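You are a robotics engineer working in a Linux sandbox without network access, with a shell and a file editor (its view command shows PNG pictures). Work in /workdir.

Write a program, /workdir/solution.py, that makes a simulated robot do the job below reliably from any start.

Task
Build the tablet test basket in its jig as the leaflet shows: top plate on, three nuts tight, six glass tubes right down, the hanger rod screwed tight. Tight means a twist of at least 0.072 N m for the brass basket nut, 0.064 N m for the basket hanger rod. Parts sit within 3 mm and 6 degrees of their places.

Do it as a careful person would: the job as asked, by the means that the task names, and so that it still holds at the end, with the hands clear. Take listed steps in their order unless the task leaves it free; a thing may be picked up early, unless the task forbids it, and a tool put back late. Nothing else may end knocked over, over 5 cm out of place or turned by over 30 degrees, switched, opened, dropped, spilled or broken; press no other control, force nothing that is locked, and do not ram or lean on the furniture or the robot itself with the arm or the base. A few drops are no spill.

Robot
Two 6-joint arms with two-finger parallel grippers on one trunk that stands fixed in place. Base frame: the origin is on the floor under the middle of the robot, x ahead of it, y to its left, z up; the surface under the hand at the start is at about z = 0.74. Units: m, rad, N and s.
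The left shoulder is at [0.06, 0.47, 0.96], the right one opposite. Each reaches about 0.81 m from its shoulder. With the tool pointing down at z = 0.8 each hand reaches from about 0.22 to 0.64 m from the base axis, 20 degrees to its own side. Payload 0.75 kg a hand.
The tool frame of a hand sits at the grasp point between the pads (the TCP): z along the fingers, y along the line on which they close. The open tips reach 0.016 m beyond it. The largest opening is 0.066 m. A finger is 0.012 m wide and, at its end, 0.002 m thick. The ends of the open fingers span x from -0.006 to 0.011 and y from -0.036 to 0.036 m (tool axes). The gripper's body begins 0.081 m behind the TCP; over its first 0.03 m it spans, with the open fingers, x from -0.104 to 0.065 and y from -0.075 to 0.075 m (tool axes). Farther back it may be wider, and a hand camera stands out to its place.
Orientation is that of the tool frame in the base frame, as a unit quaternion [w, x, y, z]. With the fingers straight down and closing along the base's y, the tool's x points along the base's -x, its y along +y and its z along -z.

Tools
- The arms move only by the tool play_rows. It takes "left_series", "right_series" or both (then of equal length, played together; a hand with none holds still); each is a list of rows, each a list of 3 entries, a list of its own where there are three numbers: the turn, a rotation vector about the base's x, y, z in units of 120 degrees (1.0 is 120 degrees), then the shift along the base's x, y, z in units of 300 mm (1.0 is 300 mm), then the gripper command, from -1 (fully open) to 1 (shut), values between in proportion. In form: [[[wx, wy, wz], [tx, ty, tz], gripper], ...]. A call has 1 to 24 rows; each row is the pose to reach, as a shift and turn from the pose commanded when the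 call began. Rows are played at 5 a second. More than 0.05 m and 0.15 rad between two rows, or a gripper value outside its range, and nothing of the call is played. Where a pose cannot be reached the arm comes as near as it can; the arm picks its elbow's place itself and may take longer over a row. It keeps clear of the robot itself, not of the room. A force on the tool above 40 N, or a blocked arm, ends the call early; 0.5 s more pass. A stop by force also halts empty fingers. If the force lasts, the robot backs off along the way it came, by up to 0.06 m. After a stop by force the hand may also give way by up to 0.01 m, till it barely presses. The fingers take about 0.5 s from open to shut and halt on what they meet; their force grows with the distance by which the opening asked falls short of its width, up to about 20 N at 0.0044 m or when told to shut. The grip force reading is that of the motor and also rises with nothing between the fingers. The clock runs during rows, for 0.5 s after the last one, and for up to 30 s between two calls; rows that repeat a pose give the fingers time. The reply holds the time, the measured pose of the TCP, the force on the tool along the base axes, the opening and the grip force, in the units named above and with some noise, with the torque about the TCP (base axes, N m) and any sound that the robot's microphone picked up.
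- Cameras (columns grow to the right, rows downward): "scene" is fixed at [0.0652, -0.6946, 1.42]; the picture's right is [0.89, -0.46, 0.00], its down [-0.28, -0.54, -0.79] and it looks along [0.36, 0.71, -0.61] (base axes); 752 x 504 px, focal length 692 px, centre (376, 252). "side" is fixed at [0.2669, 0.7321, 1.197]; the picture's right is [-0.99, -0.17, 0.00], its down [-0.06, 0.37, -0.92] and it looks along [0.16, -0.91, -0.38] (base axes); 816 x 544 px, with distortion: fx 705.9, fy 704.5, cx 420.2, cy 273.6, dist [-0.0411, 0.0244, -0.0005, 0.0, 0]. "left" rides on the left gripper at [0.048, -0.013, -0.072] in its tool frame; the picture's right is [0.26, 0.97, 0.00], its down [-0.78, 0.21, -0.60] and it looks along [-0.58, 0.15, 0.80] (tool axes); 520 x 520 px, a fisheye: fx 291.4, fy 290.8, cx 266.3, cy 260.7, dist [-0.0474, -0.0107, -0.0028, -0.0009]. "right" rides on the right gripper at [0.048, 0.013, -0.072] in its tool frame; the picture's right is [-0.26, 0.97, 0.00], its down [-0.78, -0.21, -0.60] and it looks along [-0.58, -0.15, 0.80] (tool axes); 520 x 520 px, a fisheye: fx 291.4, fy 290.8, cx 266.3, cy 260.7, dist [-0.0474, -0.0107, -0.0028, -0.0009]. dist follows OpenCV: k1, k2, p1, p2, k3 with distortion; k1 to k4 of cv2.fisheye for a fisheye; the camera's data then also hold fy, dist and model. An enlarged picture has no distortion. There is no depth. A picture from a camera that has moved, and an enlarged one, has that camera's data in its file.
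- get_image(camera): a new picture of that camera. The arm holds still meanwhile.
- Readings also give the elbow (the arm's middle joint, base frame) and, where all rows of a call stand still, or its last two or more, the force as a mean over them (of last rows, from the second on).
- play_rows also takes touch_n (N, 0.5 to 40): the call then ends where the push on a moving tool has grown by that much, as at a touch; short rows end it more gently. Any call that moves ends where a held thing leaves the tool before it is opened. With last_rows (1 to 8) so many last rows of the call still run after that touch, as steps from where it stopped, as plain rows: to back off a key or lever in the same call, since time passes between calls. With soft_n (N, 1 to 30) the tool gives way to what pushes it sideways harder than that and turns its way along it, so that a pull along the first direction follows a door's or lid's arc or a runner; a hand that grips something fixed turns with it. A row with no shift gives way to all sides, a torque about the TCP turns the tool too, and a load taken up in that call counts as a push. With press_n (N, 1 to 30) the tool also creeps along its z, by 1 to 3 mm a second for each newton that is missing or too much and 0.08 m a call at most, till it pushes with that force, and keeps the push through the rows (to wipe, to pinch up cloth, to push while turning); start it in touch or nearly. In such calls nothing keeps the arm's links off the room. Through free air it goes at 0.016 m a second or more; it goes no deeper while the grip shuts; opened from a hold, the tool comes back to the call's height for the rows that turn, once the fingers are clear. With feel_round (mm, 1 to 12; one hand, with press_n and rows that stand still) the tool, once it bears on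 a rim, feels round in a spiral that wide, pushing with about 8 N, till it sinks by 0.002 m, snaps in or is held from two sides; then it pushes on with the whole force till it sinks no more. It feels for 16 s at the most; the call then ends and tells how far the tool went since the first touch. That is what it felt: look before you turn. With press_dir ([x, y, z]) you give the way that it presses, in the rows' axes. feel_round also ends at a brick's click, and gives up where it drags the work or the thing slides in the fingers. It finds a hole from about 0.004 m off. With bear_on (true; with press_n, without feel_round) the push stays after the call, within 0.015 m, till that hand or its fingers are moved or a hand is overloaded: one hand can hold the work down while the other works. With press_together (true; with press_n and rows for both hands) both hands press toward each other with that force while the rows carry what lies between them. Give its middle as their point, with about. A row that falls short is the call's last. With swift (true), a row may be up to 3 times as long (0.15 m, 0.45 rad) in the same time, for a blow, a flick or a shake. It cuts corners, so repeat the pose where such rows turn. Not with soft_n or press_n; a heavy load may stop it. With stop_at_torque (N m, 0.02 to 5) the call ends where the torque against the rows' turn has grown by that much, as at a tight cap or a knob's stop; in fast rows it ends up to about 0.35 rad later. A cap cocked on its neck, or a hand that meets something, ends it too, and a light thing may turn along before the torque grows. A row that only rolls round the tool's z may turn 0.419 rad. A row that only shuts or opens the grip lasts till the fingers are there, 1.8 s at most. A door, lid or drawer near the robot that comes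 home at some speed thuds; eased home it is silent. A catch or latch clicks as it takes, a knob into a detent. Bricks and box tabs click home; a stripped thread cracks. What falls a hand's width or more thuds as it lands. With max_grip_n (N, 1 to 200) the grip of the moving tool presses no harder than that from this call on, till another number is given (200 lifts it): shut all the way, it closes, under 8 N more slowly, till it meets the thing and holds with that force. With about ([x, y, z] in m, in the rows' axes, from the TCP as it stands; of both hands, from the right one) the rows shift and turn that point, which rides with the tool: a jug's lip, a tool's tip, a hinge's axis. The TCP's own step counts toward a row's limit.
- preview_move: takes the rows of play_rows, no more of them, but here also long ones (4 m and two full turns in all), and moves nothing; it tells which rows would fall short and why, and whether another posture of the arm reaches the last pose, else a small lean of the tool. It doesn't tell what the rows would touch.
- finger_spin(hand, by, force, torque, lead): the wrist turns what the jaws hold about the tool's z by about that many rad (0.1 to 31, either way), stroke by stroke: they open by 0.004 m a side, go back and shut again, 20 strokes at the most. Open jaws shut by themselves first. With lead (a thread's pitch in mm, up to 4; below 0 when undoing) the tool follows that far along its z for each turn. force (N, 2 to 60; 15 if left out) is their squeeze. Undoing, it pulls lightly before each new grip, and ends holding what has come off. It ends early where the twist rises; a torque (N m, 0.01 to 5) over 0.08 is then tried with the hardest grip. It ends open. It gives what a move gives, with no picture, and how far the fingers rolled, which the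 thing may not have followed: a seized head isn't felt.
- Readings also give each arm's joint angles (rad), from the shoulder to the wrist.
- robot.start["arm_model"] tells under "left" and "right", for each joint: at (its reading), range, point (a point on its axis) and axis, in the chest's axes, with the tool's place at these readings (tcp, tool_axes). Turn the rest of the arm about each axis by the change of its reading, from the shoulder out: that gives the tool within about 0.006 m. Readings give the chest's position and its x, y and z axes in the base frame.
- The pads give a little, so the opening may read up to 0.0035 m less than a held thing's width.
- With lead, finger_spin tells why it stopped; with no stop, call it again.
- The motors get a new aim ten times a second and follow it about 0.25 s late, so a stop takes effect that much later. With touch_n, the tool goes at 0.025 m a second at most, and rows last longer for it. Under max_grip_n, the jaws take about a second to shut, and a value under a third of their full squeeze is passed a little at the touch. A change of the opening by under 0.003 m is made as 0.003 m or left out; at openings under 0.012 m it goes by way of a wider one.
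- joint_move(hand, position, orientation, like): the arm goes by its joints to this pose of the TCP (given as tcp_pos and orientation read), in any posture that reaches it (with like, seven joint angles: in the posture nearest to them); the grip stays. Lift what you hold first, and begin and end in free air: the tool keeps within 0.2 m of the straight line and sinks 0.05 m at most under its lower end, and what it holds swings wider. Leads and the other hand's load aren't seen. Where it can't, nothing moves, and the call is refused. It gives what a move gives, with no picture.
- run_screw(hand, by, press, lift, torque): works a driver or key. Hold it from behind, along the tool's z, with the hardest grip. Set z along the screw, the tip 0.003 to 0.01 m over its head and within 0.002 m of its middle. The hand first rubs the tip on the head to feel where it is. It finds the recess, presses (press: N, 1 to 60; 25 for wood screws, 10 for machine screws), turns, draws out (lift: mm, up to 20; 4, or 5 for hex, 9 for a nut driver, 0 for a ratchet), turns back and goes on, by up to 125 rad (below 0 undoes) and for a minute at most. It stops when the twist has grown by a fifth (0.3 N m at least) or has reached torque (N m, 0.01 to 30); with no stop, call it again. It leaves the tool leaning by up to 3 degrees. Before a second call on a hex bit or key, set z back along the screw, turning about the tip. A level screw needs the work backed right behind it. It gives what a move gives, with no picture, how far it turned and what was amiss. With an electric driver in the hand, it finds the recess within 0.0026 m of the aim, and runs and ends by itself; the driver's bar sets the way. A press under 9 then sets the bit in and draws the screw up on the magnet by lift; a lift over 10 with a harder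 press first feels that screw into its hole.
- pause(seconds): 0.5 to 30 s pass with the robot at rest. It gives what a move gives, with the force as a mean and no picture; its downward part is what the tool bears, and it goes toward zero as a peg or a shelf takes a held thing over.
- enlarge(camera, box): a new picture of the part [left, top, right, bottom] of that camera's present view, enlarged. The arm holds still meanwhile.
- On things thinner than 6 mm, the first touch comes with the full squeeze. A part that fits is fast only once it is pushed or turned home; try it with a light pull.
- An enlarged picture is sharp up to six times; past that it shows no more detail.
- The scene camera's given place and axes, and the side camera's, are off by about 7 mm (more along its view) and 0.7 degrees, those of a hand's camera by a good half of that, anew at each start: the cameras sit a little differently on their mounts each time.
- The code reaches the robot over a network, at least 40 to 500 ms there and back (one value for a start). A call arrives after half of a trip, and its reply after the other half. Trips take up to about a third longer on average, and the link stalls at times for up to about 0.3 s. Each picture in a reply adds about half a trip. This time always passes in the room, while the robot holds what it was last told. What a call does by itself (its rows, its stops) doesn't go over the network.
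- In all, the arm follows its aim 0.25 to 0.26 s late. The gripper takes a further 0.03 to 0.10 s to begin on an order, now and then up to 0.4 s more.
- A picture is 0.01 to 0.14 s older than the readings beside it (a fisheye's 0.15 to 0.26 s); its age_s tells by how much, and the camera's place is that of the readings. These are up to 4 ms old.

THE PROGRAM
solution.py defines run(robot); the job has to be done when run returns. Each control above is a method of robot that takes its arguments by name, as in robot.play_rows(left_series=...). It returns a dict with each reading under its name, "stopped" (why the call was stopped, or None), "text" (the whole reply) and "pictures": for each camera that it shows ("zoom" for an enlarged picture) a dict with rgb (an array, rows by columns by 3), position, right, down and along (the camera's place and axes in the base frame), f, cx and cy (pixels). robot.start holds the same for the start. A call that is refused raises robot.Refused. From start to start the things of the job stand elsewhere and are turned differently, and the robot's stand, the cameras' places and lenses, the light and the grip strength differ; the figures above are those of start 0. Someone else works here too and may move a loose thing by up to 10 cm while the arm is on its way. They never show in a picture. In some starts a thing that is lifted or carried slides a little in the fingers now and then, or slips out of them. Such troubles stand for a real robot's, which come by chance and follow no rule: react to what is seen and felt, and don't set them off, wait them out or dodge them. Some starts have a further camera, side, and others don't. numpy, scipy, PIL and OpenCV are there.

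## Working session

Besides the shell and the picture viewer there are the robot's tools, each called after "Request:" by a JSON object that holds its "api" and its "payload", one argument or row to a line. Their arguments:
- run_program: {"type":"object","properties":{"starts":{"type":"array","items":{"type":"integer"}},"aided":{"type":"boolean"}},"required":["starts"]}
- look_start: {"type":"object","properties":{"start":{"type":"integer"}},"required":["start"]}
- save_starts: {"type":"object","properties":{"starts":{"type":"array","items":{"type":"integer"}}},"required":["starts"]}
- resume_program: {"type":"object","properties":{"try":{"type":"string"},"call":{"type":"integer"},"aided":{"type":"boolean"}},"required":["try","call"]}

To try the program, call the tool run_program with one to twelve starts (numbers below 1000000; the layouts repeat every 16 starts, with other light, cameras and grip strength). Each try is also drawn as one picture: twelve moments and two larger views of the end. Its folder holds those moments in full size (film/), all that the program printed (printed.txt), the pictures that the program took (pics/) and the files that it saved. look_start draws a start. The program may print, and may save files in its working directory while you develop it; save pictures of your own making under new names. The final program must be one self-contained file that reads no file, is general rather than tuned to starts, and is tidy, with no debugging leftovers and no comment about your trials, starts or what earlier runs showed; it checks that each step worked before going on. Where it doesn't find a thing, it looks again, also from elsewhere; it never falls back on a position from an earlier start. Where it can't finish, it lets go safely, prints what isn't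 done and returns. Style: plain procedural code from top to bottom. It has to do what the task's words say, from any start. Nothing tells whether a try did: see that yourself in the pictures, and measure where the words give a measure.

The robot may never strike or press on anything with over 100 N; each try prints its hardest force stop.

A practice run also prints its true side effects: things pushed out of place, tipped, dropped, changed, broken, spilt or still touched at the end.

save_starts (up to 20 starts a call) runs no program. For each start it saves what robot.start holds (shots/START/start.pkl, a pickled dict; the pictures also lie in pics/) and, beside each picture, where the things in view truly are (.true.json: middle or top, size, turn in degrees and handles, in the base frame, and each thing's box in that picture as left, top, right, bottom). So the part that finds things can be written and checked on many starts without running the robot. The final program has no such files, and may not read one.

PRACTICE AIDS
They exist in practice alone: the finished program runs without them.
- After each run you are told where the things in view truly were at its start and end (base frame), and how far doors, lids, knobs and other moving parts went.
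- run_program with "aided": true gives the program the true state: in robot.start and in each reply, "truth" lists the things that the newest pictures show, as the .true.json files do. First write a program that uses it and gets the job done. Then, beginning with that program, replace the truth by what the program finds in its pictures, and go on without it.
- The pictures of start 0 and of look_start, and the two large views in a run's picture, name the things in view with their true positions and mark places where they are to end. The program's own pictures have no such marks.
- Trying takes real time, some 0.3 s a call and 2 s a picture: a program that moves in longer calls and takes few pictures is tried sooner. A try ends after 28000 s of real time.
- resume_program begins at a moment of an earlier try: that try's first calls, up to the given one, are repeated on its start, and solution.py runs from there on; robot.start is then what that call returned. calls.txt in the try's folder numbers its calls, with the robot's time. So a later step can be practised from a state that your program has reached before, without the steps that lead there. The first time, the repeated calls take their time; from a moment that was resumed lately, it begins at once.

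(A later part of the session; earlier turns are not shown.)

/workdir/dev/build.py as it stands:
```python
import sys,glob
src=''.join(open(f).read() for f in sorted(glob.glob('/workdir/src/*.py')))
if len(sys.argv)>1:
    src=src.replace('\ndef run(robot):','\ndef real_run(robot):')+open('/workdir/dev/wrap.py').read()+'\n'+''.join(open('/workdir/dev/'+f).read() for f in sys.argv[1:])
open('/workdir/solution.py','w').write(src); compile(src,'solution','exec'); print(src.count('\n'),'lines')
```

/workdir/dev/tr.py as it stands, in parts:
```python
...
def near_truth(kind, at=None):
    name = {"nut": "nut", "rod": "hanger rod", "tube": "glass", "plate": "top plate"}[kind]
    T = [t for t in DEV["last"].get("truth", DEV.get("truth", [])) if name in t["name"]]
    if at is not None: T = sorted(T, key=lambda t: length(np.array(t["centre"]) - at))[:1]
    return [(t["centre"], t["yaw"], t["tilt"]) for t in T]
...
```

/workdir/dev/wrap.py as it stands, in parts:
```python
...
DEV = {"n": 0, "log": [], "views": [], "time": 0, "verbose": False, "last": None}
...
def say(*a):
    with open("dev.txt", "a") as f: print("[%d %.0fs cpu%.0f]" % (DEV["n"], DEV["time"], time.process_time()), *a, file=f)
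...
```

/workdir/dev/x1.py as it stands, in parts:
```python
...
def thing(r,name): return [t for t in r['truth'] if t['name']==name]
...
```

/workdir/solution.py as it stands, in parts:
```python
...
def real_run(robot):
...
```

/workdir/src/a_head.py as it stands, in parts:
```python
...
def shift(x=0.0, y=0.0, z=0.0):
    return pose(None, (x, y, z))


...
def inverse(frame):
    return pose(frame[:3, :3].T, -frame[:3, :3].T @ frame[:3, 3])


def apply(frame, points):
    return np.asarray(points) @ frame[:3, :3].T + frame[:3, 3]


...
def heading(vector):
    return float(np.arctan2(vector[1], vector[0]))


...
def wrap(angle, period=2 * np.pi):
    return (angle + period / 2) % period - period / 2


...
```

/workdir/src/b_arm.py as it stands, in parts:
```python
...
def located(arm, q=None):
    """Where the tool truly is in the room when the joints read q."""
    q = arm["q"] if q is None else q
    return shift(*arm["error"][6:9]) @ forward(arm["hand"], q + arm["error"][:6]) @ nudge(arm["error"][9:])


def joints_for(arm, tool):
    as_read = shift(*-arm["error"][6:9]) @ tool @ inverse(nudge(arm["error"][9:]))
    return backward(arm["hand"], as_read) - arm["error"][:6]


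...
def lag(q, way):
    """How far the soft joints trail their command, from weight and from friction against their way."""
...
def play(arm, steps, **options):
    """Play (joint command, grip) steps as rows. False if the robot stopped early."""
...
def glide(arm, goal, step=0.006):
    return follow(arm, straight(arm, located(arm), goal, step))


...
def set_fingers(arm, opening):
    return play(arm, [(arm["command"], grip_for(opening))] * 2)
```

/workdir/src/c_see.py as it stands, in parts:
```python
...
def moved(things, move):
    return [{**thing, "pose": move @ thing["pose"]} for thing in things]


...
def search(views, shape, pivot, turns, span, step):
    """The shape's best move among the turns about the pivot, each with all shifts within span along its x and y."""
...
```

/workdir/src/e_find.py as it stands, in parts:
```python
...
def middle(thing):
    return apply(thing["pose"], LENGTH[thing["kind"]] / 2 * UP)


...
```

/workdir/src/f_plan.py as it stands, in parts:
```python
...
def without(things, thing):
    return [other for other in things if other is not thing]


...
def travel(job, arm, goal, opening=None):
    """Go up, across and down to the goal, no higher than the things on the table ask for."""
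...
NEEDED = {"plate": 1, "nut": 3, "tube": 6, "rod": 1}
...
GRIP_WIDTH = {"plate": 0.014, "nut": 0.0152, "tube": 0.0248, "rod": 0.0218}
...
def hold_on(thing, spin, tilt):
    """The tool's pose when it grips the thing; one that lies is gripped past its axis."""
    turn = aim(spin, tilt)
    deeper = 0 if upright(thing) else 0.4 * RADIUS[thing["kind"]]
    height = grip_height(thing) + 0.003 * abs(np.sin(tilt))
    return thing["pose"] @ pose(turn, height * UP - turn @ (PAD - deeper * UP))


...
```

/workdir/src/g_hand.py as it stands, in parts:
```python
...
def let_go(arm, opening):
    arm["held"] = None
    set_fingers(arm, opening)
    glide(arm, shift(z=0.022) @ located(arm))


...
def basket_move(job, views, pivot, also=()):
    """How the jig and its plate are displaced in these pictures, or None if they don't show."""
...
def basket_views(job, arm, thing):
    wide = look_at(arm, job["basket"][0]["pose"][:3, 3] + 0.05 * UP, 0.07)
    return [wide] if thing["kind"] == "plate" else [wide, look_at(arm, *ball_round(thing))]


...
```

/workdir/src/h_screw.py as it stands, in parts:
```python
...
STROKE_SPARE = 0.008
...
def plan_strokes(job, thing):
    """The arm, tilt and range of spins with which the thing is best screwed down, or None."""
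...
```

```bash
cd /workdir/runs; sed -n '/^\[46[0-9] /,/^\[49[5-9] /p' 028_start68/dev.txt | cut -c1-200 | head -40; echo; grep -E "^\[(23[4-9]|24[0-9]|25[0-4]) " 028_start71/dev.txt | cut -c1-200; echo;  grep -E "^\[(67[0-9]|68[0-9]|69[0-9]|70[0-9]) " 028_start64/dev.txt | cut -c1-200
```

```text
[460 855s cpu59]     settle True [ 0.5  -0.66  1.37]
[461 856s cpu59]   fetch held w 23.3 g 33.0 F [-0.4 -1.1  0.6]
[464 860s cpu59]     held True [-0.71  0.81 -2.14  0.33  0.6   0.  ] ['0.60', '0.70']
[468 867s cpu59]     held True [-0.24 -0.17  0.16  0.26  0.05  0.  ] ['0.72', '0.72']
[468 867s cpu59]     seat (array([-0.06, -0.2 , -0.14, -0.32, -0.29, -0.14]), 'part', array([-1.19,  0.51, 89.51,  0.67,  0.41,  0.34])) ['0.52']
[469 870s cpu59]     lower 82.3 right [-1.7   0.14 83.59  0.17  0.06  0.21] w 23.3 g 33.3 F [ 0.9  1.5 -0.2] M [-0.09  0.09 -0.03]
[472 874s cpu59]     settle True [ 0.89 -0.38  2.4 ]
[473 876s cpu59]     lower 73.3 right [-0.74  0.78 78.41  0.38 -0.05  0.06] w 23.3 g 32.7 F [-4.8 -7.3 -2.6] M [ 0.06 -0.06  0.02]
[474 877s cpu59]     lower 82.3 right [ 0.52 -1.17 80.12 -0.25 -0.01 -0.02] w 23.3 g 32.9 F [-2.4 -3.3 -1.4] M [ 0.1  -0.11  0.  ]
[477 881s cpu59]     settle False [-0.98 -2.45 -8.36]
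[478 882s cpu59]     lower 73.3 right [-0.59 -0.79 71.2  -0.13 -0.24 -0.1 ] w 23.3 g 33.5 F [-4.6 -7.2 -1.8] M [ 0.04 -0.07 -0.01]
[478 882s cpu59]     snag 78 True
[479 884s cpu59]     lower 69.3 right [-0.94  0.27 64.72 -0.11  0.08  0.21] w 23.3 g 33.5 F [4.  6.9 1.4] M [-0.06  0.07 -0.01]
[480 885s cpu59]     settle True [ 0.38 -0.33  0.72]
[481 887s cpu59]     lower 60.3 right [ 0.2  -0.37 57.33 -0.04 -0.05 -0.08] w 23.3 g 32.9 F [ 2.8  4.3 -0.3] M [ 0.23 -0.1   0.01]
[481 887s cpu59]     snag 65 True
[482 889s cpu59]     lower 10.8 right [ 0.04 -0.72 12.71  0.03 -0.09  0.02] w 23.3 g 32.6 F [ 0.2  0.1 -0.6] M [-0.04  0.04 -0.01]
[483 891s cpu59]     settle True [-0.52  0.26  0.11]
[484 892s cpu59]     lower 1.8 right [ 0.13  0.08  1.93 -0.19  0.02  0.09] w 23.3 g 32.7 F [-0.9  0.  -0.2] M [-0.1   0.05 -0.03]
[484 892s cpu59]     snag 7 True
[484 892s cpu59]   enter True []
[489 897s cpu60]   inspect [ 0.19 -0.02 -0.92 -0.19 -0.48 -0.  ] ['0.59', '0.64', '0.21'] []
[489 897s cpu60] move_one True
[489 897s cpu67] PLAN tube right lay tilt 90 cost 10.5 from [ 455. -157.  753.] to [231. -84. 752.] grip 68
[489 897s cpu67] SAVED 
[492 911s cpu67]   find_again [ 0.88  0.45 -0.39 -0.24 -0.82 -0.11] ['0.55']
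[495 916s cpu67]     settle True [1.5  0.65 0.23]

[235 370s cpu23]     held True [ 0.39 -0.08  0.1  -0.07 -0.27 -0.  ] ['0.81', '0.81']
[239 376s cpu23]     held True [-0.12  0.02  0.08 -0.08 -0.21 -0.  ] ['0.82', '0.82']
[239 376s cpu23]     seat (array([ 0.55, -0.3 , -0.36,  0.19,  0.38,  0.08]), 'part', array([-2.14, -0.72, 12.36, -0.22, -0.38, -0.38])) ['0.59']
[240 378s cpu23]     lower 9.5 left [ 0.16  0.1   9.83  0.1  -0.03  0.04] w 14.7 g 33.1 F [ 0.6 -1.8 -0.3] M [ 0.05  0.01 -0.02]
[240 378s cpu23]     settle True [ 0.19 -0.03  0.32]
[241 379s cpu23]     lower 2.2 left [-0.29  0.61  6.73  0.29 -0.21 -0.03] w 14.7 g 32.7 F [-6.8  9.2 -2.6] M [-0.01 -0.07  0.02]
[244 380s cpu23]     held True [ 0.1  -0.03 -0.04 -0.11 -0.31 -0.  ] ['0.77', '0.77']
[244 380s cpu24]     seat (array([ 1.03, -0.03, -0.71,  0.14,  0.4 ,  0.03]), 'part', array([ 1.26, -0.2 ,  9.41, -0.03, -0.98,  0.03])) ['0.60']
[244 380s cpu24]   enter False []
[245 382s cpu24]     lower 14.0 left [ 0.92  0.26 15.    0.1  -0.2  -0.01] w 14.7 g 33.3 F [-3.3  5.5 -1.1] M [-0.1  -0.1  -0.01]
[248 384s cpu24]     held True [ 0.09 -0.02 -0.06 -0.04 -0.08  0.  ] ['0.83', '0.83']
[248 384s cpu24]     seat (array([ 1.29,  0.06, -0.64,  0.23,  0.42, -0.03]), 'part', array([ 0.67, -0.18, 16.51,  0.06, -0.43,  0.12])) ['0.59']
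[249 386s cpu24]     lower 9.5 left [-2.19  0.49  5.25  0.23  0.36  0.1 ] w 14.7 g 32.9 F [-3.2  3.7 -2.6] M [ 0.   -0.03  0.  ]
[250 387s cpu24]     settle True [-0.    0.19  1.03]
[251 389s cpu24]     lower 2.2 left [ 0.01  0.55  4.31 -0.04 -0.08  0.09] w 14.7 g 32.8 F [0.  0.9 6.6] M [0.17 0.06 0.01]
[254 390s cpu24]     held True [-0.25  0.04  0.15  0.07  0.34 -0.  ] ['0.71', '0.71']
[254 390s cpu24]     seat (array([ 2.58,  0.11, -0.45,  0.1 ,  0.88,  0.02]), 'part', array([-0.82,  0.44,  4.34,  0.11, -0.59,  0.1 ])) ['0.52']
[254 390s cpu24]   enter True []

[670 1383s cpu104]     held True [ 1.01  0.04  0.19  0.47 -0.44 -0.  ] ['0.81', '0.83']
[674 1391s cpu104]     held True [ 0.04 -0.1  -0.02 -0.06 -0.1   0.  ] ['0.69', '0.69']
[674 1391s cpu105]     seat (array([-0.02,  0.49, -0.62, -0.18,  0.17,  0.24]), 'part', array([ 0.36, -0.99, 87.71,  0.29, -0.15, -0.27])) ['0.56']
[675 1393s cpu105]     lower 82.3 right [-0.4   1.56 83.09  0.39  0.33 -0.24] w 23.8 g 32.8 F [2.9 3.  0.5] M [-0.03  0.03 -0.02]
[677 1396s cpu105]     settle True [-0.    0.41 -0.79]
[678 1398s cpu105]     lower 73.3 right [ 0.87 -0.93 72.91 -0.31 -0.1  -0.21] w 23.8 g 33.6 F [-3.9 -3.7 -2.4] M [ 0.09 -0.08 -0.01]
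[678 1398s cpu105]     snag 78 True
[679 1399s cpu105]     lower 69.3 right [ 0.25  1.05 69.81  0.16  0.07  0.16] w 23.8 g 32.5 F [ 2.4  1.5 -1.3] M [ 0.05 -0.04 -0.01]
[681 1402s cpu105]     settle True [ 0.21 -0.97 -1.65]
[682 1404s cpu105]     lower 60.3 right [ 0.2   0.41 63.3   0.17 -0.02 -0.01] w 23.8 g 32.7 F [-0.7 -0.8  0.3] M [-0.03  0.03 -0.02]
[683 1405s cpu105]     lower 69.3 right [ 0.33 -0.54 67.16 -0.07 -0.12 -0.01] w 23.8 g 32.5 F [ 0.3  0.4 -0.6] M [ 0.03 -0.02 -0.02]
[685 1408s cpu105]     settle True [-1.02 -0.35 -0.25]
[686 1409s cpu105]     lower 60.3 right [-0.22  1.23 63.18  0.32  0.24 -0.07] w 23.8 g 32.4 F [4.6 3.5 0.7] M [-0.13  0.1  -0.01]
[687 1411s cpu105]     lower 69.3 right [ 0.48 -0.62 68.56 -0.12 -0.27 -0.13] w 23.8 g 33.0 F [-2.  -1.5 -1.5] M [-0.03 -0.01  0.02]
[689 1414s cpu105]     settle True [-0.57 -0.11 -1.11]
[690 1415s cpu105]     lower 60.3 right [-0.74  0.94 63.65  0.44  0.35 -0.08] w 23.8 g 33.1 F [6.6 5.6 1.9] M [-0.09  0.05  0.  ]
[691 1416s cpu105]     lower 69.3 right [ 0.52 -1.22 66.79 -0.24  0.01 -0.16] w 23.8 g 32.4 F [ 0.1 -0.1 -0.2] M [-0.05 -0.03  0.02]
[692 1418s cpu105]     settle True [-0.1  -0.01 -0.72]
[693 1420s cpu105]     lower 60.3 right [-0.31  0.48 62.87  0.19  0.15 -0.3 ] w 23.8 g 33.4 F [3.4 3.4 1.7] M [-0.11  0.08  0.02]
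[693 1420s cpu105]     snag 65 False
[693 1420s cpu105]   enter False []
[694 1421s cpu105]     lower 86.3 right [ 0.55 -0.06 85.34 -0.05 -0.18 -0.03] w 23.8 g 32.8 F [2.2 2.8 0. ] M [-0.08  0.04  0.  ]
[697 1423s cpu105]     held True [ 1.29 -1.63 -0.05 -1.33 -1.02 -0.  ] ['0.75', '0.74']
[697 1423s cpu105]     seat (array([ 0.29,  0.63, -1.12, -0.04,  0.37,  0.39]), 'part', array([ 1.34, -1.65, 85.81, -1.52, -1.39, -0.18])) ['0.63']
[698 1425s cpu105]     lower 82.3 right [ 0.42 -0.21 79.44 -0.13 -0.15  0.19] w 23.8 g 32.7 F [-3.3 -3.  -1.7] M [ 0.05 -0.1  -0.02]
[699 1427s cpu105]     settle True [0.78 0.43 0.2 ]
[700 1429s cpu105]     lower 73.3 right [ 0.4  -0.24 72.86 -0.03 -0.1   0.08] w 23.8 g 33.2 F [-4.4 -3.  -2.4] M [ 0.06 -0.08  0.03]
[700 1429s cpu105]     snag 78 True
[701 1430s cpu105]     lower 69.3 right [ 0.5  -1.75 67.59 -0.38 -0.18 -0.04] w 23.8 g 32.8 F [-3.7 -3.3 -1.5] M [ 0.05 -0.09  0.  ]
[702 1431s cpu105]     settle True [ 0.19 -0.45  0.82]
[703 1433s cpu105]     lower 60.3 right [-0.01 -0.29 60.94 -0.14 -0.11 -0.02] w 23.8 g 32.7 F [-4.4 -3.8 -2.3] M [ 0.04 -0.07  0.  ]
[703 1433s cpu105]     snag 65 True
[704 1436s cpu105]     lower 10.8 right [-0.1  -0.79  8.4  -0.29 -0.05 -0.18] w 23.8 g 33.1 F [ 2.1  2.  -1.2] M [0. 0. 0.]
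[706 1439s cpu105]     settle True [-0.3   0.49 -1.93]
[707 1440s cpu105]     lower 1.8 right [-0.02  0.03  3.24 -0.01 -0.05  0.19] w 23.8 g 33.2 F [-4.7 -5.6 -0.6] M [ 0.04 -0.07  0.02]
[707 1440s cpu105]     snag 7 True
[707 1440s cpu105]   enter True []
```

```bash
cd /workdir/dev; grep -l -i -E "undo|breakaway|unscrew" *.py; for f in ex1.py ex2.py ex3.py s1.py t1.py x1.py; do echo "--- $f"; head -30 $f | cut -c1-200; done; ls -lt *.py | head -60 | awk '{print $8,$9}' | tr '\n' ' '
```

```text
--- ex1.py
import pickle,time
LOG=[]
def read_pose(r,h):
    w,x,y,z=r[h+'_orientation']; return pose(Rotation.from_quat([x,y,z,w]).as_matrix(),r[h+'_tcp_pos'])
def lag(q,way):
    fore=FOREARM*np.sin(q[1]+q[2]); tool=(rot_y(q[1]+q[2])@rot_z(q[3])@rot_y(q[4]))
    out=fore+0.07*tool[0,2]; load=1.6*(rot_y(q[1])@UPPER_ARM)[0]+out
    pull=np.cross(UP,tool[:,2])
    sag=np.array([0,7.5+27*load,26*out,12*pull@rot_y(q[1]+q[2])[:,2],20*pull@tool[:,1],0])
    drag=np.array([3.3,3.5+27*load,9.5,3.5,5,4.5])
    return (sag-way*drag)/1000
def play(robot,A,cmds,tag,hold=1,g=-1.0):
    h=A['hand']; Ts=[]; last=A['cq']
    for c in cmds:
        a,b=forward(h,last),forward(h,c)
        n=int(max(1,np.ceil(length(b[:3,3]-a[:3,3])/0.042),np.ceil(length(rotvec(b@inverse(a)))/0.125)))
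        Ts+=[(last+(c-last)*(i+1)/n) for i in range(n)]; last=c
    Ts+=[last]*hold
    for k in range(0,len(Ts),24):
        T0=A['cmd']; rows=[]
        for c in Ts[k:k+24]:
            T=forward(h,c); rows.append([(rotvec(T@inverse(T0))/np.radians(120)).tolist(),((T[:3,3]-T0[:3,3])/0.3).tolist(),g])
        r=robot.play_rows(**{h+'_series':rows}); A['cmd']=T; A['cq']=c
        if r['stopped'] or 'reach' in r['text']: print(r['text'][:300])
    note(A,r,tag)
def note(A,r,tag):
    h=A['hand']; A['T']=read_pose(r,h); A['q']=backward(h,A['T'])
    LOG.append((tag,r['time'],A['cq'].copy(),A['q'].copy(),A['goal'].copy(),A['way'].copy(),r[h+'_joint angles'],r[h+'_wrist_force'],r[h+'_torque']))
def follow(robot,A,qs,tag,hold=1):
    cmds=[]; last=A['q']; way=A['way'].copy(); moved=np.zeros(6,bool); c=A['cq']
--- ex2.py
import pickle,time
LOG=[]
def read_pose(r,h):
    w,x,y,z=r[h+'_orientation']; return pose(Rotation.from_quat([x,y,z,w]).as_matrix(),r[h+'_tcp_pos'])
def lag(q,way):
    fore=FOREARM*np.sin(q[1]+q[2]); tool=(rot_y(q[1]+q[2])@rot_z(q[3])@rot_y(q[4]))
    out=fore+0.07*tool[0,2]; load=1.6*(rot_y(q[1])@UPPER_ARM)[0]+out
    pull=np.cross(UP,tool[:,2])
    sag=np.array([0,7.5+27*load,26*out,12*pull@rot_y(q[1]+q[2])[:,2],20*pull@tool[:,1],0])
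    drag=np.array([3.3,3.5+27*load,9.5,3.5,5,4.5])
    return (sag-way*drag)/1000
def play(robot,A,cmds,tag,hold=1,g=-1.0):
    h=A['hand']; Ts=[]; last=A['cq']
    for c in cmds:
        a,b=forward(h,last),forward(h,c)
        n=int(max(1,np.ceil(length(b[:3,3]-a[:3,3])/0.042),np.ceil(length(rotvec(b@inverse(a)))/0.125)))
        Ts+=[(last+(c-last)*(i+1)/n) for i in range(n)]; last=c
    Ts+=[last]*hold
    for k in range(0,len(Ts),24):
        T0=A['cmd']; rows=[]
        for c in Ts[k:k+24]:
            T=forward(h,c); rows.append([(rotvec(T@inverse(T0))/np.radians(120)).tolist(),((T[:3,3]-T0[:3,3])/0.3).tolist(),g])
        r=robot.play_rows(**{h+'_series':rows}); A['cmd']=T; A['cq']=c
        if r['stopped'] or 'reach' in r['text']: print(r['text'][:300])
    note(A,r,tag)
def note(A,r,tag):
    h=A['hand']; A['T']=read_pose(r,h); A['q']=backward(h,A['T'])
    LOG.append((tag,r['time'],A['cq'].copy(),A['q'].copy(),A['goal'].copy(),A['way'].copy(),r[h+'_joint angles'],r[h+'_wrist_force'],r[h+'_torque']))
def follow(robot,A,qs,tag,hold=1):
    cmds=[]; last=A['q']; way=A['way'].copy(); moved=np.zeros(6,bool); c=A['cq']
--- ex3.py
import pickle,time
LOG=[]
def read_pose(r,h):
    w,x,y,z=r[h+'_orientation']; return pose(Rotation.from_quat([x,y,z,w]).as_matrix(),r[h+'_tcp_pos'])
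def lag(q,way):
    fore=FOREARM*np.sin(q[1]+q[2]); tool=(rot_y(q[1]+q[2])@rot_z(q[3])@rot_y(q[4]))
    out=fore+0.07*tool[0,2]; load=1.6*(rot_y(q[1])@UPPER_ARM)[0]+out
    pull=np.cross(UP,tool[:,2])
    sag=np.array([0,7.5+27*load,26*out,12*pull@rot_y(q[1]+q[2])[:,2],20*pull@tool[:,1],0])
    drag=np.array([3.3,3.5+27*load,9.5,3.5,5,4.5])
    return (sag-way*drag)/1000
def play(robot,A,cmds,tag,hold=1,g=-1.0):
    h=A['hand']; Ts=[]; last=A['cq']
    for c in cmds:
        a,b=forward(h,last),forward(h,c)
        n=int(max(1,np.ceil(length(b[:3,3]-a[:3,3])/0.042),np.ceil(length(rotvec(b@inverse(a)))/0.125)))
        Ts+=[(last+(c-last)*(i+1)/n) for i in range(n)]; last=c
    Ts+=[last]*hold
    for k in range(0,len(Ts),24):
        T0=A['cmd']; rows=[]
        for c in Ts[k:k+24]:
            T=forward(h,c); rows.append([(rotvec(T@inverse(T0))/np.radians(120)).tolist(),((T[:3,3]-T0[:3,3])/0.3).tolist(),g])
        r=robot.play_rows(**{h+'_series':rows}); A['cmd']=T; A['cq']=c
        if r['stopped'] or 'reach' in r['text']: print(r['text'][:300])
    note(A,r,tag)
def note(A,r,tag):
    h=A['hand']; A['T']=read_pose(r,h); A['q']=backward(h,A['T'])
    LOG.append((tag,r['time'],A['cq'].copy(),A['q'].copy(),A['goal'].copy(),A['way'].copy(),r[h+'_joint angles'],r[h+'_wrist_force'],r[h+'_torque']))
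def follow(robot,A,qs,tag,hold=1):
    cmds=[]; last=A['q']; way=A['way'].copy(); moved=np.zeros(6,bool); c=A['cq']
--- s1.py
def main(robot):
    job = {"arms": [new_arm(robot, hand) for hand in HANDS], "basket": [], "loose": [], "surveys": 0, "slid": False, "free": np.zeros(MAP_SIZE[::-1], np.float32)}
    if not prepare(job): return
    had = [t for t in loose(job, "tube") if not upright(t)]
    if not fit_all(job, "plate"): return
    last = []
    for n in range(5 if had else 0):
        target = [t for t in loose(job, "tube") if not upright(t)] or last
        if not target: break
        plan = plan_move(job, "tube", target)
        mine = plan is not None
        plan = plan or plan_move(job, "tube", loose(job, "tube"))
        if plan is None: break
        if not carry_out(job, plan): survey(job); last = []
        elif mine and plan["final"] and not any(plan["thing"] is t for t in job["loose"]): break
        elif mine: last = job["loose"][-1:]
    blocked = [t for t in loose(job, "nut") if grasp_costs(job, t, HOVER, 0.012, t).min() == np.inf]
    if blocked:
        job["loose"] = [t for t in job["loose"] if t["kind"] != "nut" or t is blocked[0]]
        plan = plan_clearing(job, "nut")
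        if plan: carry_out(job, plan); survey(job); tell_truth("hanger")
    fit_all(job, "rod")
    make_way(job, None)
--- t1.py
def main(robot):
    job = {"robot": robot, "arms": {h: new_arm(robot, h) for h in HANDS}}
    for a in job["arms"].values(): park(a)
    for h, a in job["arms"].items():
        DEV["tag"] = "cal"
        say(h, calibrate_arm(job, a), "mount", six(a["mount"])[:3], a["error"] * np.r_[[57.3] * 6, [1e3] * 3, [57.3] * 3, [1e3] * 3])
        if h == "left": anchor_room(job, a)
        say("jig", six(job["jig"]["pose"]))
        DEV["tag"] = "survey"
        ys = (0.08, 0.24, 0.40) if h == "left" else (0.02, -0.14, -0.30)
        for x, yy in ((0.29, ys), (0.44, ys[::-1])):
            for y in yy:
                T = pose(aim(-0.25 * SIDE[h], 0.25), (x, y, 1.02))
                if not go_high(a, T):
                    T = pose(aim(-0.7 * SIDE[h], 0.5), (x, y, 1.02))
                    if not go_high(a, T): say("unreachable", x, y); continue
                snap(a, [70, 20, 450, 400]); snap(a, [70, 10, 270, 210]); snap(a, [250, 10, 450, 210]); snap(a, [160, 170, 360, 370])
        park(a)
    save(job, "survey")
--- x1.py
def rows_to(robot,h,poses,g=None,tag='',**kw):
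    a=S[h]
    if g is not None: a['g']=g
    for k in range(0,len(poses),24):
        ch=poses[k:k+24]
        rows=[[(Rot.from_matrix(R@a['R'].T).as_rotvec()/np.radians(120)).tolist(),((p-a['p'])/0.3).tolist(),a['g']] for p,R in ch]
        a['p'],a['R']=ch[-1]
        r=call(robot,'play_rows',tag,**{h+'_series':rows},**kw)
        if 'out of reach' in r['text'] or 'short' in r['text']: print(r['text'])
    return r
def go(robot,h,p,R,g=None,step=0.04,hold=0,tag='',**kw):
    a=S[h]; p=np.array(p,float)
    w=Rot.from_matrix(R@a['R'].T).as_rotvec(); w0=a['p']-L3*a['R'][:,2]; w1=p-L3*R[:,2]
    n=int(max(1,np.ceil(np.linalg.norm(p-a['p'])/step),np.ceil(np.linalg.norm(w)/0.12)))
    poses=[]
    for i in range(1,n+1):
        Ri=Rot.from_rotvec(w*i/n).as_matrix()@a['R']
        poses.append((a['p']+(p-a['p'])*i/n,Ri))
        wr=poses[-1][0]-L3*Ri[:,2]-SH[h]; d=np.linalg.norm(wr)
        if d>0.602: poses[-1]=(poses[-1][0]-wr*(1-0.602/d),Ri)
    return rows_to(robot,h,poses+[poses[-1]]*hold,g,tag,**kw)
def jmove(robot,h,p,R):
    q=Rot.from_matrix(R).as_quat()
    S[h]['p']=np.array(p,float); S[h]['R']=R
    return call(robot,'joint_move',hand=h,position=list(map(float,p)),orientation=[float(q[3]),float(q[0]),float(q[1]),float(q[2])])
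def aim(yaw,tilt,roll=0.0): return Rz(yaw)@Ry(-tilt)@np.diag([-1.,1,-1])@Rz(roll)
def thing(r,name): return [t for t in r['truth'] if t['name']==name]
PARK={'left':np.array([0.30,0.42,1.03]),'right':np.array([0.30,-0.42,1.03])}
15:43 tr.py 15:42 p8.py 15:34 p7.py 15:34 p5.py 15:34 p1.py 15:27 f9.py 15:27 p6.py 13:12 sab2.py 12:02 sab.py 11:57 wrap.py 11:56 f8.py 11:55 f7.py 11:54 f6.py 11:50 f5.py 11:49 f4.py 11:49 p4.py 11:49 s1.py 11:49 h1.py 11:48 b3.py 11:47 b2.py 11:47 b1.py 11:46 f3.py 10:43 f2.py 10:41 p3.py 10:40 o1.py 10:39 r2.py 10:38 r1.py 10:36 p2.py 10:35 m1.py 09:35 q2.py 09:34 q1.py 09:10 sm.py 08:51 l8.py 08:46 ar3.py 08:44 ar2.py 08:44 ar.py 08:36 l7.py 08:36 l6.py 08:36 l5.py 08:36 l4.py 08:35 l3.py 08:35 l2.py 08:34 r3.py 08:30 l1.py 06:56 full.py 06:50 n5.py 06:38 n4.py 06:29 n3.py 06:22 n2.py 06:16 n1.py 06:16 ov.py 06:16 lib.py 06:00 o7.py 05:59 o6.py 05:58 o4.py 05:57 o5.py 05:54 o3.py 05:53 o2.py 05:45 t1.py 05:45 build.py 
```

```bash
cd /workdir/runs; for d in 02[4-8]_*; do echo -n "$d: "; grep -h "fetch held" $d/dev.txt | awk '{for(i=1;i<=NF;i++){if($i=="g") g=$(i+1); if($i=="w") w=$(i+1)}; printf "%s/%s ", w, g}' | cut -c1-80; echo; done | grep -v '^$'
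```

```text
024_start13: 12.9/30.6 14.8/31.3 14.8/31.1 13.7/30.9 23.8/31.0 23.4/30.9 23.4/30.7 23.8/31.7 
024_start16: 12.8/32.6 12.2/32.6 14.4/32.8 20.3/32.5 14.8/32.8 
024_start18: 12.6/30.1 12.6/30.0 14.6/30.0 14.6/29.8 13.9/30.1 23.8/30.5 23.5/30.2 23.8/30.0 
024_start19: 12.6/33.2 14.1/33.6 14.7/32.5 13.8/32.9 23.7/33.2 23.7/33.1 23.7/33.0 23.4/33.5 
024_start21: 12.5/33.0 13.9/33.2 14.0/33.6 14.0/33.2 23.4/33.5 23.8/33.6 23.8/33.3 23.4/32.9 
024_start22: 12.6/33.3 14.4/32.9 14.7/33.1 14.4/32.5 23.7/32.5 23.7/33.0 23.7/33.0 23.4/33.3 
024_start24: 12.6/33.5 14.1/32.7 14.1/32.7 14.4/32.6 23.7/32.4 23.3/33.2 23.3/32.9 23.3/32.8 
024_start25: 12.5/32.8 13.9/33.4 14.0/32.3 14.8/32.6 23.8/32.9 23.7/32.6 23.7/32.7 23.4/33.1 
024_start30: 12.4/32.7 14.9/32.9 14.9/32.8 14.3/33.0 23.8/33.2 23.8/33.6 23.2/32.7 23.8/32.9 
024_start31: 12.6/27.2 14.3/27.1 14.0/26.7 14.7/26.5 23.6/27.2 23.8/26.9 23.5/27.1 23.5/26.9 
026_start32: 12.7/32.8 14.4/33.2 20.3/32.9 14.8/33.0 14.5/33.4 23.4/32.7 23.3/32.7 23.4/33.0 
026_start33: 12.5/33.4 12.5/33.1 12.5/33.2 13.9/32.9 14.6/32.6 14.4/33.5 23.5/33.4 23.8/33.2 
026_start35: 12.7/28.4 14.8/28.7 14.1/28.9 14.1/29.1 14.1/29.3 23.8/28.8 23.8/28.8 23.8/28.6 
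026_start36: 12.6/32.6 14.0/33.3 14.8/33.2 14.8/32.5 23.8/32.6 23.4/33.0 23.4/33.0 23.8/33.4 
026_start37: 12.4/33.0 12.4/32.9 14.0/33.5 14.0/33.5 14.6/32.8 23.5/32.9 23.5/32.8 23.8/33.0 
026_start38: 12.8/24.1 14.4/24.1 14.4/24.5 14.7/24.5 15.0/24.0 24.0/23.7 24.0/23.9 24.0/24.1 
026_start39: 12.7/32.8 14.4/33.4 14.4/32.8 14.8/32.9 14.6/33.1 23.8/32.9 23.8/33.1 23.4/32.8 
026_start41: 12.6/30.7 14.1/30.8 14.1/30.8 14.1/31.2 23.7/31.1 23.7/31.0 23.7/31.1 23.3/31.1 
026_start42: 23.8/28.1 12.6/28.0 14.7/27.9 14.7/28.3 14.7/28.0 23.8/28.1 23.4/28.6 23.4/27.9 
026_start43: 12.5/32.9 13.9/32.8 14.7/33.2 14.7/33.4 14.7/32.9 23.6/33.3 23.8/32.6 23.8/33.0 
026_start44: 12.6/25.4 14.7/25.8 14.1/26.1 14.1/26.2 14.1/25.8 23.5/25.6 23.3/26.4 23.5/25.4 
026_start48: 12.6/28.7 14.4/28.7 20.5/28.4 14.8/27.9 14.8/27.7 23.4/28.5 23.4/28.3 23.4/28.3 
027_start49: 12.6/29.0 14.0/28.9 14.7/29.2 14.6/29.4 14.0/29.2 23.9/29.0 23.9/29.1 23.7/29.0 
027_start50: 
027_start51: 12.8/33.4 14.0/33.0 14.8/32.6 13.9/32.8 14.8/33.1 23.8/33.2 23.8/33.2 23.8/32.9 
027_start52: 12.4/32.3 14.7/32.6 14.1/33.1 14.9/33.2 14.7/32.8 23.8/33.0 23.6/33.2 23.6/33.0 
027_start53: 12.6/27.9 14.1/27.8 14.1/27.8 14.7/28.5 14.3/28.3 23.5/27.4 23.5/27.7 23.9/28.2 
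027_start54: 12.5/28.7 14.4/29.1 14.4/29.0 14.4/28.9 14.8/29.3 23.8/29.1 23.8/28.9 23.4/29.2 
027_start55: 12.2/32.7 
027_start56: 12.9/33.0 14.0/33.1 14.4/33.3 14.4/32.6 
027_start57: 12.6/32.6 12.6/33.2 13.9/33.1 14.1/33.0 14.7/33.1 23.7/33.0 23.5/33.0 23.5/33.0 
027_start61: 12.5/33.0 12.5/33.3 14.9/32.8 14.9/33.5 14.9/33.1 23.4/32.2 23.4/32.9 23.4/33.1 
027_start62: 12.4/32.9 14.1/33.1 14.7/33.3 14.5/33.3 14.3/33.6 23.1/32.6 23.7/33.1 23.3/33.2 
027_start63: 12.6/29.6 14.0/30.7 14.7/30.5 14.5/30.6 14.5/30.1 23.7/29.9 23.7/30.0 23.7/29.9 
028_start64: 12.7/34.1 14.0/33.2 14.9/33.3 20.3/32.9 14.9/33.3 23.2/32.4 23.2/32.9 23.8/33.3 
028_start65: 12.6/32.9 14.1/33.5 14.8/33.4 14.1/33.0 23.7/33.1 23.7/33.2 23.7/33.1 23.7/32.9 
028_start66: 12.6/30.1 14.0/29.7 14.7/29.8 14.7/29.9 23.8/29.6 23.4/30.5 23.8/30.4 23.4/30.2 
028_start67: 12.5/33.2 14.1/33.1 14.8/32.9 14.1/32.9 23.6/32.6 23.2/33.2 23.9/32.9 23.6/32.9 
028_start68: 12.5/32.7 14.0/33.3 14.6/33.3 13.9/33.1 23.8/33.2 23.5/32.9 23.6/32.6 23.8/32.6 
028_start69: 12.6/26.6 14.0/26.7 14.0/26.7 14.0/27.1 23.6/27.1 23.9/26.7 23.6/26.8 23.9/26.9 
028_start70: 12.5/32.5 14.0/33.2 14.8/32.9 14.8/33.1 23.8/33.2 23.4/33.3 23.8/32.4 23.8/33.1 
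028_start71: 12.6/33.0 14.3/33.0 14.7/32.7 14.7/32.8 23.8/32.8 23.4/33.4 23.4/32.6 23.8/33.0 
028_start73: 12.4/33.3 14.0/33.1 14.0/32.9 14.8/32.7 23.8/33.1 23.6/33.1 23.6/32.8 23.2/32.9 
028_start74: 23.6/33.0 12.8/32.9 14.4/32.7 14.8/33.0 14.8/32.8 23.6/32.7 23.2/33.1 23.6/32.5 
028_start76: 12.5/29.1 14.8/28.5 14.8/28.8 14.1/29.1 23.6/29.3 23.6/28.8 23.6/29.1 23.6/29.2 
028_start78: 12.5/32.9 14.8/33.0 14.8/32.7 13.9/32.8 23.8/32.9 23.5/33.1 23.2/32.9 23.8/32.5 
```

```bash
cd /workdir/dev; cat > m2.py <<'EOF'
# practice only: undo a tightened part in small steps and log the twist it takes
def measure_twist(job, thing):
    kind = thing["kind"]
    strokes = plan_strokes({**job, "basket": without(job["basket"], thing)}, thing)
    arm, tilt, first, last = strokes
    spin0 = max((first + last) / 2 - 0.4, last)
    grip = hold_on(thing, spin0, tilt)
    travel(job, arm, shift(z=0.02) @ grip, GRIP_WIDTH[kind] + STROKE_SPARE)
    move = basket_move(job, basket_views(job, arm, thing), thing["pose"], [thing])
    off = shift(*(apply(move, thing["pose"][:3, 3]) - thing["pose"][:3, 3]))
    glide(arm, off @ grip); th = moved([thing], off)[0]
    set_fingers(arm, 0)
    say("MEASURE", kind, "tilt %.0f" % np.degrees(tilt), "g", DEV["last"][arm["hand"] + "_grasp_force"])
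    q0 = joints_for(arm, hold_on(th, spin0, tilt))
    for d in np.r_[np.arange(0.008, 0.1, 0.012), np.arange(0.11, 0.32, 0.03), np.arange(0.4, 0.85, 0.1)]:
        q = joints_for(arm, hold_on(th, spin0 + d, tilt))
        q1 = joints_for(arm, hold_on(th, spin0 + d + 0.01, tilt))
        play(arm, [(q - lag(q, np.where(abs(q1 - q) > 2e-4, np.sign(q1 - q), 0)), 1)] * 3)
        now = wrap(heading((inverse(th["pose"]) @ located(arm))[:3, 1]) - np.pi / 2 - spin0)
        r = located(arm)[:3, 3] - th["pose"][:3, 3]
        say("   UNDO %.3f got %.3f  M %.3f Mz %.2f" % (d, now, (arm["torque"] + np.cross(r, arm["force"]))[2], arm["torque"][2]), arm["force"], near_truth(kind, middle(thing)))
    let_go(arm, GRIP_WIDTH[kind] + STROKE_SPARE)
_screw_down = screw_down
def screw_down(job, thing):
    ok = _screw_down(job, thing)
    if ok: measure_twist(job, job["basket"][-1])
    return ok
_finished = finished
def finished(job, kind):
    return NEEDED[kind] if kind == "tube" or kind == "nut" and _finished(job, kind) >= 2 else _finished(job, kind)
def main(robot):
    real_run(robot)
EOF
python3 build.py tr.py m2.py
```

```text
1958 lines
```

Request:
{"api": "run_program", "payload": {
  "starts": [38,44,73],
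  "aided": true
}}

```text
start 38: the program ran to its end; ended at 709 s after 429 calls; force stops 0; side effects: none; picture: runs/029_start38/film.png
truly, at the start (base frame, m): basket top plate middle [0.366, 0.323, 0.752], turned 20.0 degrees; glass basket tube middle [0.422, 0.027, 0.787], turned -90.0 degrees; glass basket tube middle [0.373, 0.03, 0.779], turned 109.0 degrees; glass basket tube middle [0.359, -0.049, 0.779], turned -62.0 degrees; glass basket tube middle [0.567, 0.075, 0.779], turned 123.0 degrees; glass basket tube middle [0.482, -0.025, 0.787], turned -90.0 degrees; glass basket tube middle [0.619, -0.066, 0.779], turned 64.0 degrees; brass basket nut middle [0.457, 0.351, 0.746], turned 160.0 degrees; brass basket nut middle [0.612, 0.288, 0.746], turned 122.0 degrees; brass basket nut middle [0.544, 0.267, 0.746], turned 113.0 degrees; basket hanger rod middle [0.549, 0.348, 0.79], turned 89.0 degrees; tube draining board middle [0.452, -0.025, 0.751], turned -90.0 degrees; hanger stand middle [0.549, 0.348, 0.753], turned -91.0 degrees; basket frame middle [0.492, 0.18, 0.788], turned -90.0 degrees; red hose plug middle [0.418, 0.655, 0.747], turned 180.0 degrees; yellow hose plug middle [0.304, 0.651, 0.747], turned 180.0 degrees
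truly, at the end (base frame, m): basket top plate middle [0.491, 0.18, 0.83], turned 31.0 degrees; glass basket tube middle [0.422, 0.027, 0.787], turned -90.0 degrees; glass basket tube middle [0.373, 0.03, 0.779], turned 109.0 degrees; glass basket tube middle [0.359, -0.049, 0.779], turned -62.0 degrees; glass basket tube middle [0.567, 0.075, 0.779], turned 123.0 degrees; glass basket tube middle [0.482, -0.025, 0.787], turned -90.0 degrees; glass basket tube middle [0.619, -0.066, 0.779], turned 64.0 degrees; brass basket nut middle [0.533, 0.18, 0.831], turned 177.0 degrees; brass basket nut middle [0.471, 0.144, 0.831], turned 116.0 degrees; brass basket nut middle [0.544, 0.267, 0.746], turned 113.0 degrees; basket hanger rod middle [0.491, 0.18, 0.882], turned 122.0 degrees; yellow hose plug middle [0.304, 0.651, 0.747], turned 180.0 degrees; hanger stand middle [0.549, 0.349, 0.753], turned -91.0 degrees; white hose plug middle [0.342, 0.677, 0.747], turned 180.0 degrees; red hose plug middle [0.418, 0.655, 0.747], turned 180.0 degrees; blue hose plug middle [0.38, 0.673, 0.747], turned 180.0 degrees
The basket is built.

start 44: the program ran to its end; ended at 850 s after 467 calls; force stops 0; side effects: none; picture: runs/029_start44/film.png
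truly, at the start (base frame, m): basket top plate middle [0.339, 0.189, 0.752], turned -161.0 degrees; glass basket tube middle [0.35, -0.099, 0.787], turned -92.0 degrees; glass basket tube middle [0.349, -0.151, 0.787], turned -92.0 degrees; glass basket tube middle [0.374, -0.279, 0.779], turned 136.0 degrees; glass basket tube middle [0.496, -0.076, 0.779], turned 42.0 degrees; glass basket tube middle [0.409, -0.153, 0.787], turned -92.0 degrees; glass basket tube middle [0.512, -0.216, 0.779], turned -56.0 degrees; brass basket nut middle [0.349, 0.315, 0.746], turned 60.0 degrees; brass basket nut middle [0.563, 0.14, 0.746], turned -20.0 degrees; brass basket nut middle [0.551, 0.076, 0.746], turned -131.0 degrees; basket hanger rod middle [0.579, 0.205, 0.79], turned 100.0 degrees; tube draining board middle [0.379, -0.152, 0.751], turned -92.0 degrees; basket frame middle [0.442, 0.03, 0.788], turned -90.0 degrees; hanger stand middle [0.579, 0.205, 0.753], turned -80.0 degrees; basket leaflet middle [0.711, -0.057, 0.873], turned -89.0 degrees; red hose plug middle [0.368, 0.505, 0.747], turned 180.0 degrees
truly, at the end (base frame, m): basket top plate middle [0.442, 0.029, 0.83], turned 151.0 degrees; glass basket tube middle [0.35, -0.099, 0.787], turned -92.0 degrees; glass basket tube middle [0.349, -0.151, 0.787], turned -92.0 degrees; glass basket tube middle [0.374, -0.279, 0.779], turned 136.0 degrees; glass basket tube middle [0.496, -0.076, 0.779], turned 42.0 degrees; glass basket tube middle [0.409, -0.153, 0.787], turned -92.0 degrees; glass basket tube middle [0.512, -0.216, 0.779], turned -56.0 degrees; brass basket nut middle [0.422, -0.006, 0.831], turned 28.0 degrees; brass basket nut middle [0.563, 0.14, 0.746], turned -20.0 degrees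; brass basket nut middle [0.483, 0.03, 0.831], turned -74.0 degrees; basket hanger rod middle [0.442, 0.029, 0.882], turned 123.0 degrees; yellow hose plug middle [0.254, 0.501, 0.747], turned 180.0 degrees; blue hose plug middle [0.33, 0.523, 0.747], turned 180.0 degrees; white hose plug middle [0.292, 0.527, 0.747], turned 180.0 degrees; red hose plug middle [0.368, 0.505, 0.747], turned 180.0 degrees; tube draining board middle [0.379, -0.152, 0.751], turned -92.0 degrees
The basket is built.

start 73: the program ran to its end; ended at 1016 s after 482 calls; force stops 0; side effects: none; picture: runs/029_start73/film.png
truly, at the start (base frame, m): basket top plate middle [0.351, 0.133, 0.752], turned -136.0 degrees; glass basket tube middle [0.493, -0.178, 0.787], turned -1.0 degrees; glass basket tube middle [0.476, -0.216, 0.787], turned -93.0 degrees; glass basket tube middle [0.371, -0.205, 0.779], turned 48.0 degrees; glass basket tube middle [0.485, -0.113, 0.757], turned 87.0 degrees; glass basket tube middle [0.555, -0.227, 0.787], turned 144.0 degrees; glass basket tube middle [0.533, -0.271, 0.787], turned -93.0 degrees; brass basket nut middle [0.48, 0.331, 0.746], turned 111.0 degrees; brass basket nut middle [0.61, 0.14, 0.746], turned 87.0 degrees; brass basket nut middle [0.593, 0.095, 0.746], turned -17.0 degrees; basket hanger rod middle [0.589, 0.244, 0.79], turned 83.0 degrees; basket frame middle [0.492, 0.03, 0.788], turned -90.0 degrees; tube draining board middle [0.506, -0.218, 0.751], turned -93.0 degrees; hanger stand middle [0.589, 0.244, 0.753], turned -97.0 degrees
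truly, at the end (base frame, m): basket top plate middle [0.493, 0.029, 0.83], turned -89.0 degrees; glass basket tube middle [0.493, -0.178, 0.787], turned -1.0 degrees; glass basket tube middle [0.476, -0.216, 0.787], turned -93.0 degrees; glass basket tube middle [0.371, -0.205, 0.779], turned 48.0 degrees; glass basket tube middle [0.485, -0.113, 0.757], turned 87.0 degrees; glass basket tube middle [0.555, -0.227, 0.787], turned 144.0 degrees; glass basket tube middle [0.533, -0.271, 0.787], turned -93.0 degrees; brass basket nut middle [0.533, 0.03, 0.831], turned 98.0 degrees; brass basket nut middle [0.472, -0.006, 0.831], turned 48.0 degrees; brass basket nut middle [0.593, 0.095, 0.746], turned -17.0 degrees; basket hanger rod middle [0.493, 0.029, 0.882], turned 81.0 degrees; yellow hose plug middle [0.304, 0.501, 0.747], turned 180.0 degrees; white hose plug middle [0.342, 0.527, 0.747], turned 180.0 degrees; blue hose plug middle [0.38, 0.523, 0.747], turned 180.0 degrees; red hose plug middle [0.418, 0.505, 0.747], turned 180.0 degrees; tube draining board middle [0.506, -0.218, 0.751], turned -93.0 degrees
The basket is built.
```

```bash
cd /workdir/runs; python3 - <<'EOF'
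import re
for s in (38,44,73):
    L=open(f'029_start{s}/dev.txt').read().split('\n'); last=[]
    for l in L:
        if 'turn (' in l: last=(last+[re.search(r'\(([\d.-]+)\), (\w+)',l).groups()+(re.search(r'\], (-?[\d.]+), \d+\)\]',l).group(1),)])[-4:]
        if 'MEASURE' in l: print('\n',s,l.split(']')[1],last); rows=[]
        m=re.search(r'UNDO (\S+) got (\S+)  M (\S+) Mz (\S+) .*\], (-?[\d.]+), \d+\)\]',l)
        if m: print('%s:%s/%s'%(m.group(2)[:5],m.group(3),m.group(5)[:-2]),end=' ')
EOF
```

```text
 38  MEASURE nut tilt 0 g 24.8 [('4.71', 'False', '65.0'), ('4.71', 'False', '155.0'), ('0.49', 'True', '126.0'), ('0.07', 'True', '131.0')]
0.006:-0.076/131 0.016:-0.075/132 0.026:-0.063/132 0.034:-0.084/133 0.052:-0.092/134 0.063:-0.075/134 0.071:-0.105/135 0.090:-0.107/136 0.106:-0.077/137 0.136:-0.045/139 0.166:-0.052/140 0.193:-0.064/142 0.229:-0.070/144 0.254:-0.083/145 0.284:-0.039/147 0.317:-0.041/149 0.396:-0.059/153 0.498:0.001/159 0.595:-0.040/165 0.696:-0.029/171 0.798:-0.006/176 
 38  MEASURE nut tilt 0 g 23.8 [('4.71', 'False', '10.0'), ('4.71', 'False', '100.0'), ('0.45', 'True', '74.0'), ('0.53', 'True', '68.0')]
0.001:-0.080/69 0.010:-0.130/70 0.021:-0.089/70 0.037:-0.108/71 0.046:-0.126/72 0.062:-0.077/73 0.069:-0.135/73 0.089:-0.074/74 0.098:-0.086/75 0.134:-0.105/77 0.161:-0.129/78 0.196:-0.103/80 0.228:-0.036/82 0.259:-0.094/84 0.286:-0.076/86 0.319:-0.025/88 0.391:-0.078/92 0.500:-0.028/98 0.603:-0.016/104 0.699:-0.013/110 0.798:0.006/117 
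 38  MEASURE rod tilt 0 g 24.3 [('4.71', 'False', '-15.0'), ('4.7', 'False', '76.0'), ('0.08', 'True', '77.0'), ('0.13', 'True', '78.0')]
0.005:-0.054/78 0.014:-0.107/78 0.022:-0.136/79 0.039:-0.149/80 0.048:-0.081/80 0.064:-0.091/81 0.073:-0.092/81 0.084:-0.104/82 0.102:-0.141/83 0.129:-0.081/84 0.167:-0.098/86 0.195:-0.108/88 0.224:-0.068/90 0.256:-0.058/91 0.288:-0.068/93 0.316:-0.059/95 0.397:-0.030/99 0.497:-0.036/105 0.599:-0.009/111 0.696:-0.015/116 0.791:-0.010/122 
 44  MEASURE nut tilt 28 g 25.9 [('2.44', 'False', '150.0'), ('2.44', 'False', '16.0'), ('2.38', 'True', '-115.0'), ('0.52', 'True', '-124.0')]
0.004:-0.162/-123 0.012:-0.172/-122 0.020:-0.141/-122 0.038:-0.182/-121 0.045:-0.145/-121 0.057:-0.117/-120 0.072:-0.170/-119 0.083:-0.166/-119 0.103:-0.146/-118 0.130:-0.168/-116 0.160:-0.128/-115 0.188:-0.088/-113 0.224:-0.081/-111 0.254:-0.060/-109 0.285:-0.072/-107 0.316:-0.090/-106 0.399:-0.058/-101 0.492:-0.024/-95 0.594:-0.043/-89 0.694:-0.051/-83 0.795:-0.120/-75 
 44  MEASURE nut tilt 10 g 26.2 [('2.79', 'False', '150.0'), ('2.78', 'False', '-10.0'), ('0.28', 'True', '-21.0'), ('0.09', 'True', '-18.0')]
0.001:-0.054/-18 0.011:-0.091/-17 0.021:-0.028/-17 0.034:-0.043/-16 0.044:-0.111/-15 0.061:-0.119/-14 0.071:-0.088/-14 0.084:-0.031/-13 0.104:-0.090/-12 0.137:-0.085/-10 0.161:-0.046/-9 0.194:-0.056/-7 0.224:-0.054/-5 0.259:-0.050/-4 0.282:-0.065/-2 0.317:-0.010/0 0.397:-0.031/5 0.501:-0.024/11 0.602:0.002/16 0.699:-0.031/22 0.795:-0.010/28 
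 44  MEASURE rod tilt 36 g 26.0 [('2.79', 'False', '-33.0'), ('2.79', 'False', '167.0'), ('1.62', 'True', '80.0'), ('0.11', 'True', '81.0')]
0.012:-0.064/81 0.015:-0.138/81 0.026:-0.119/82 0.036:-0.160/82 0.053:-0.189/83 0.066:-0.093/83 0.078:-0.163/84 0.089:-0.145/84 0.100:-0.178/85 0.133:-0.159/86 0.161:-0.154/88 0.192:-0.128/90 0.228:-0.057/91 0.255:-0.066/93 0.284:-0.066/94 0.317:-0.074/96 0.400:-0.071/100 0.499:-0.082/106 0.595:-0.106/111 0.697:-0.056/117 0.791:-0.044/123 
 73  MEASURE nut tilt 36 g 33.2 [('1.92', 'False', '-95.0'), ('1.92', 'False', '158.0'), ('1.74', 'True', '57.0'), ('0.06', 'True', '54.0')]
0.009:-0.145/55 0.017:-0.126/55 0.029:-0.132/56 0.042:-0.197/56 0.054:-0.122/57 0.062:-0.184/57 0.073:-0.048/58 0.088:-0.181/58 0.105:-0.096/59 0.132:-0.164/60 0.162:-0.084/62 0.200:-0.002/64 0.230:-0.100/65 0.254:-0.046/67 0.290:-0.074/69 0.320:-0.074/70 0.395:-0.041/75 0.497:-0.019/80 0.597:-0.085/86 0.699:-0.054/92 0.801:-0.069/98 
 73  MEASURE nut tilt 36 g 32.8 [('2.26', 'False', '-153.0'), ('2.27', 'False', '71.0'), ('0.97', 'True', '12.0'), ('0.07', 'True', '3.0')]
0.003:-0.128/3 0.012:-0.094/4 0.023:-0.173/4 0.036:-0.175/5 0.053:-0.231/6 0.065:-0.141/6 0.072:-0.166/7 0.082:-0.167/7 0.106:-0.112/8 0.131:-0.130/10 0.164:-0.113/12 0.192:-0.115/13 0.222:-0.113/15 0.257:-0.121/17 0.287:-0.080/19 0.319:0.009/20 0.395:-0.044/25 0.498:-0.005/30 0.596:-0.057/36 0.697:-0.004/42 0.797:-0.049/48 
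 73  MEASURE rod tilt 36 g 33.2 [('2.09', 'False', '179.0'), ('2.09', 'False', '59.0'), ('0.39', 'True', '37.0'), ('0.03', 'True', '41.0')]
0.006:-0.108/40 0.020:-0.120/41 0.025:-0.131/41 0.039:-0.176/42 0.051:-0.188/42 0.062:-0.105/42 0.073:-0.112/42 0.083:-0.197/43 0.103:-0.145/44 0.139:-0.142/45 0.170:-0.008/46 0.193:-0.155/47 0.222:-0.118/49 0.259:-0.054/51 0.286:-0.141/52 0.318:-0.105/54 0.400:-0.052/58 0.501:-0.025/64 0.598:-0.029/70 0.699:-0.008/75 0.801:-0.063/81 
```

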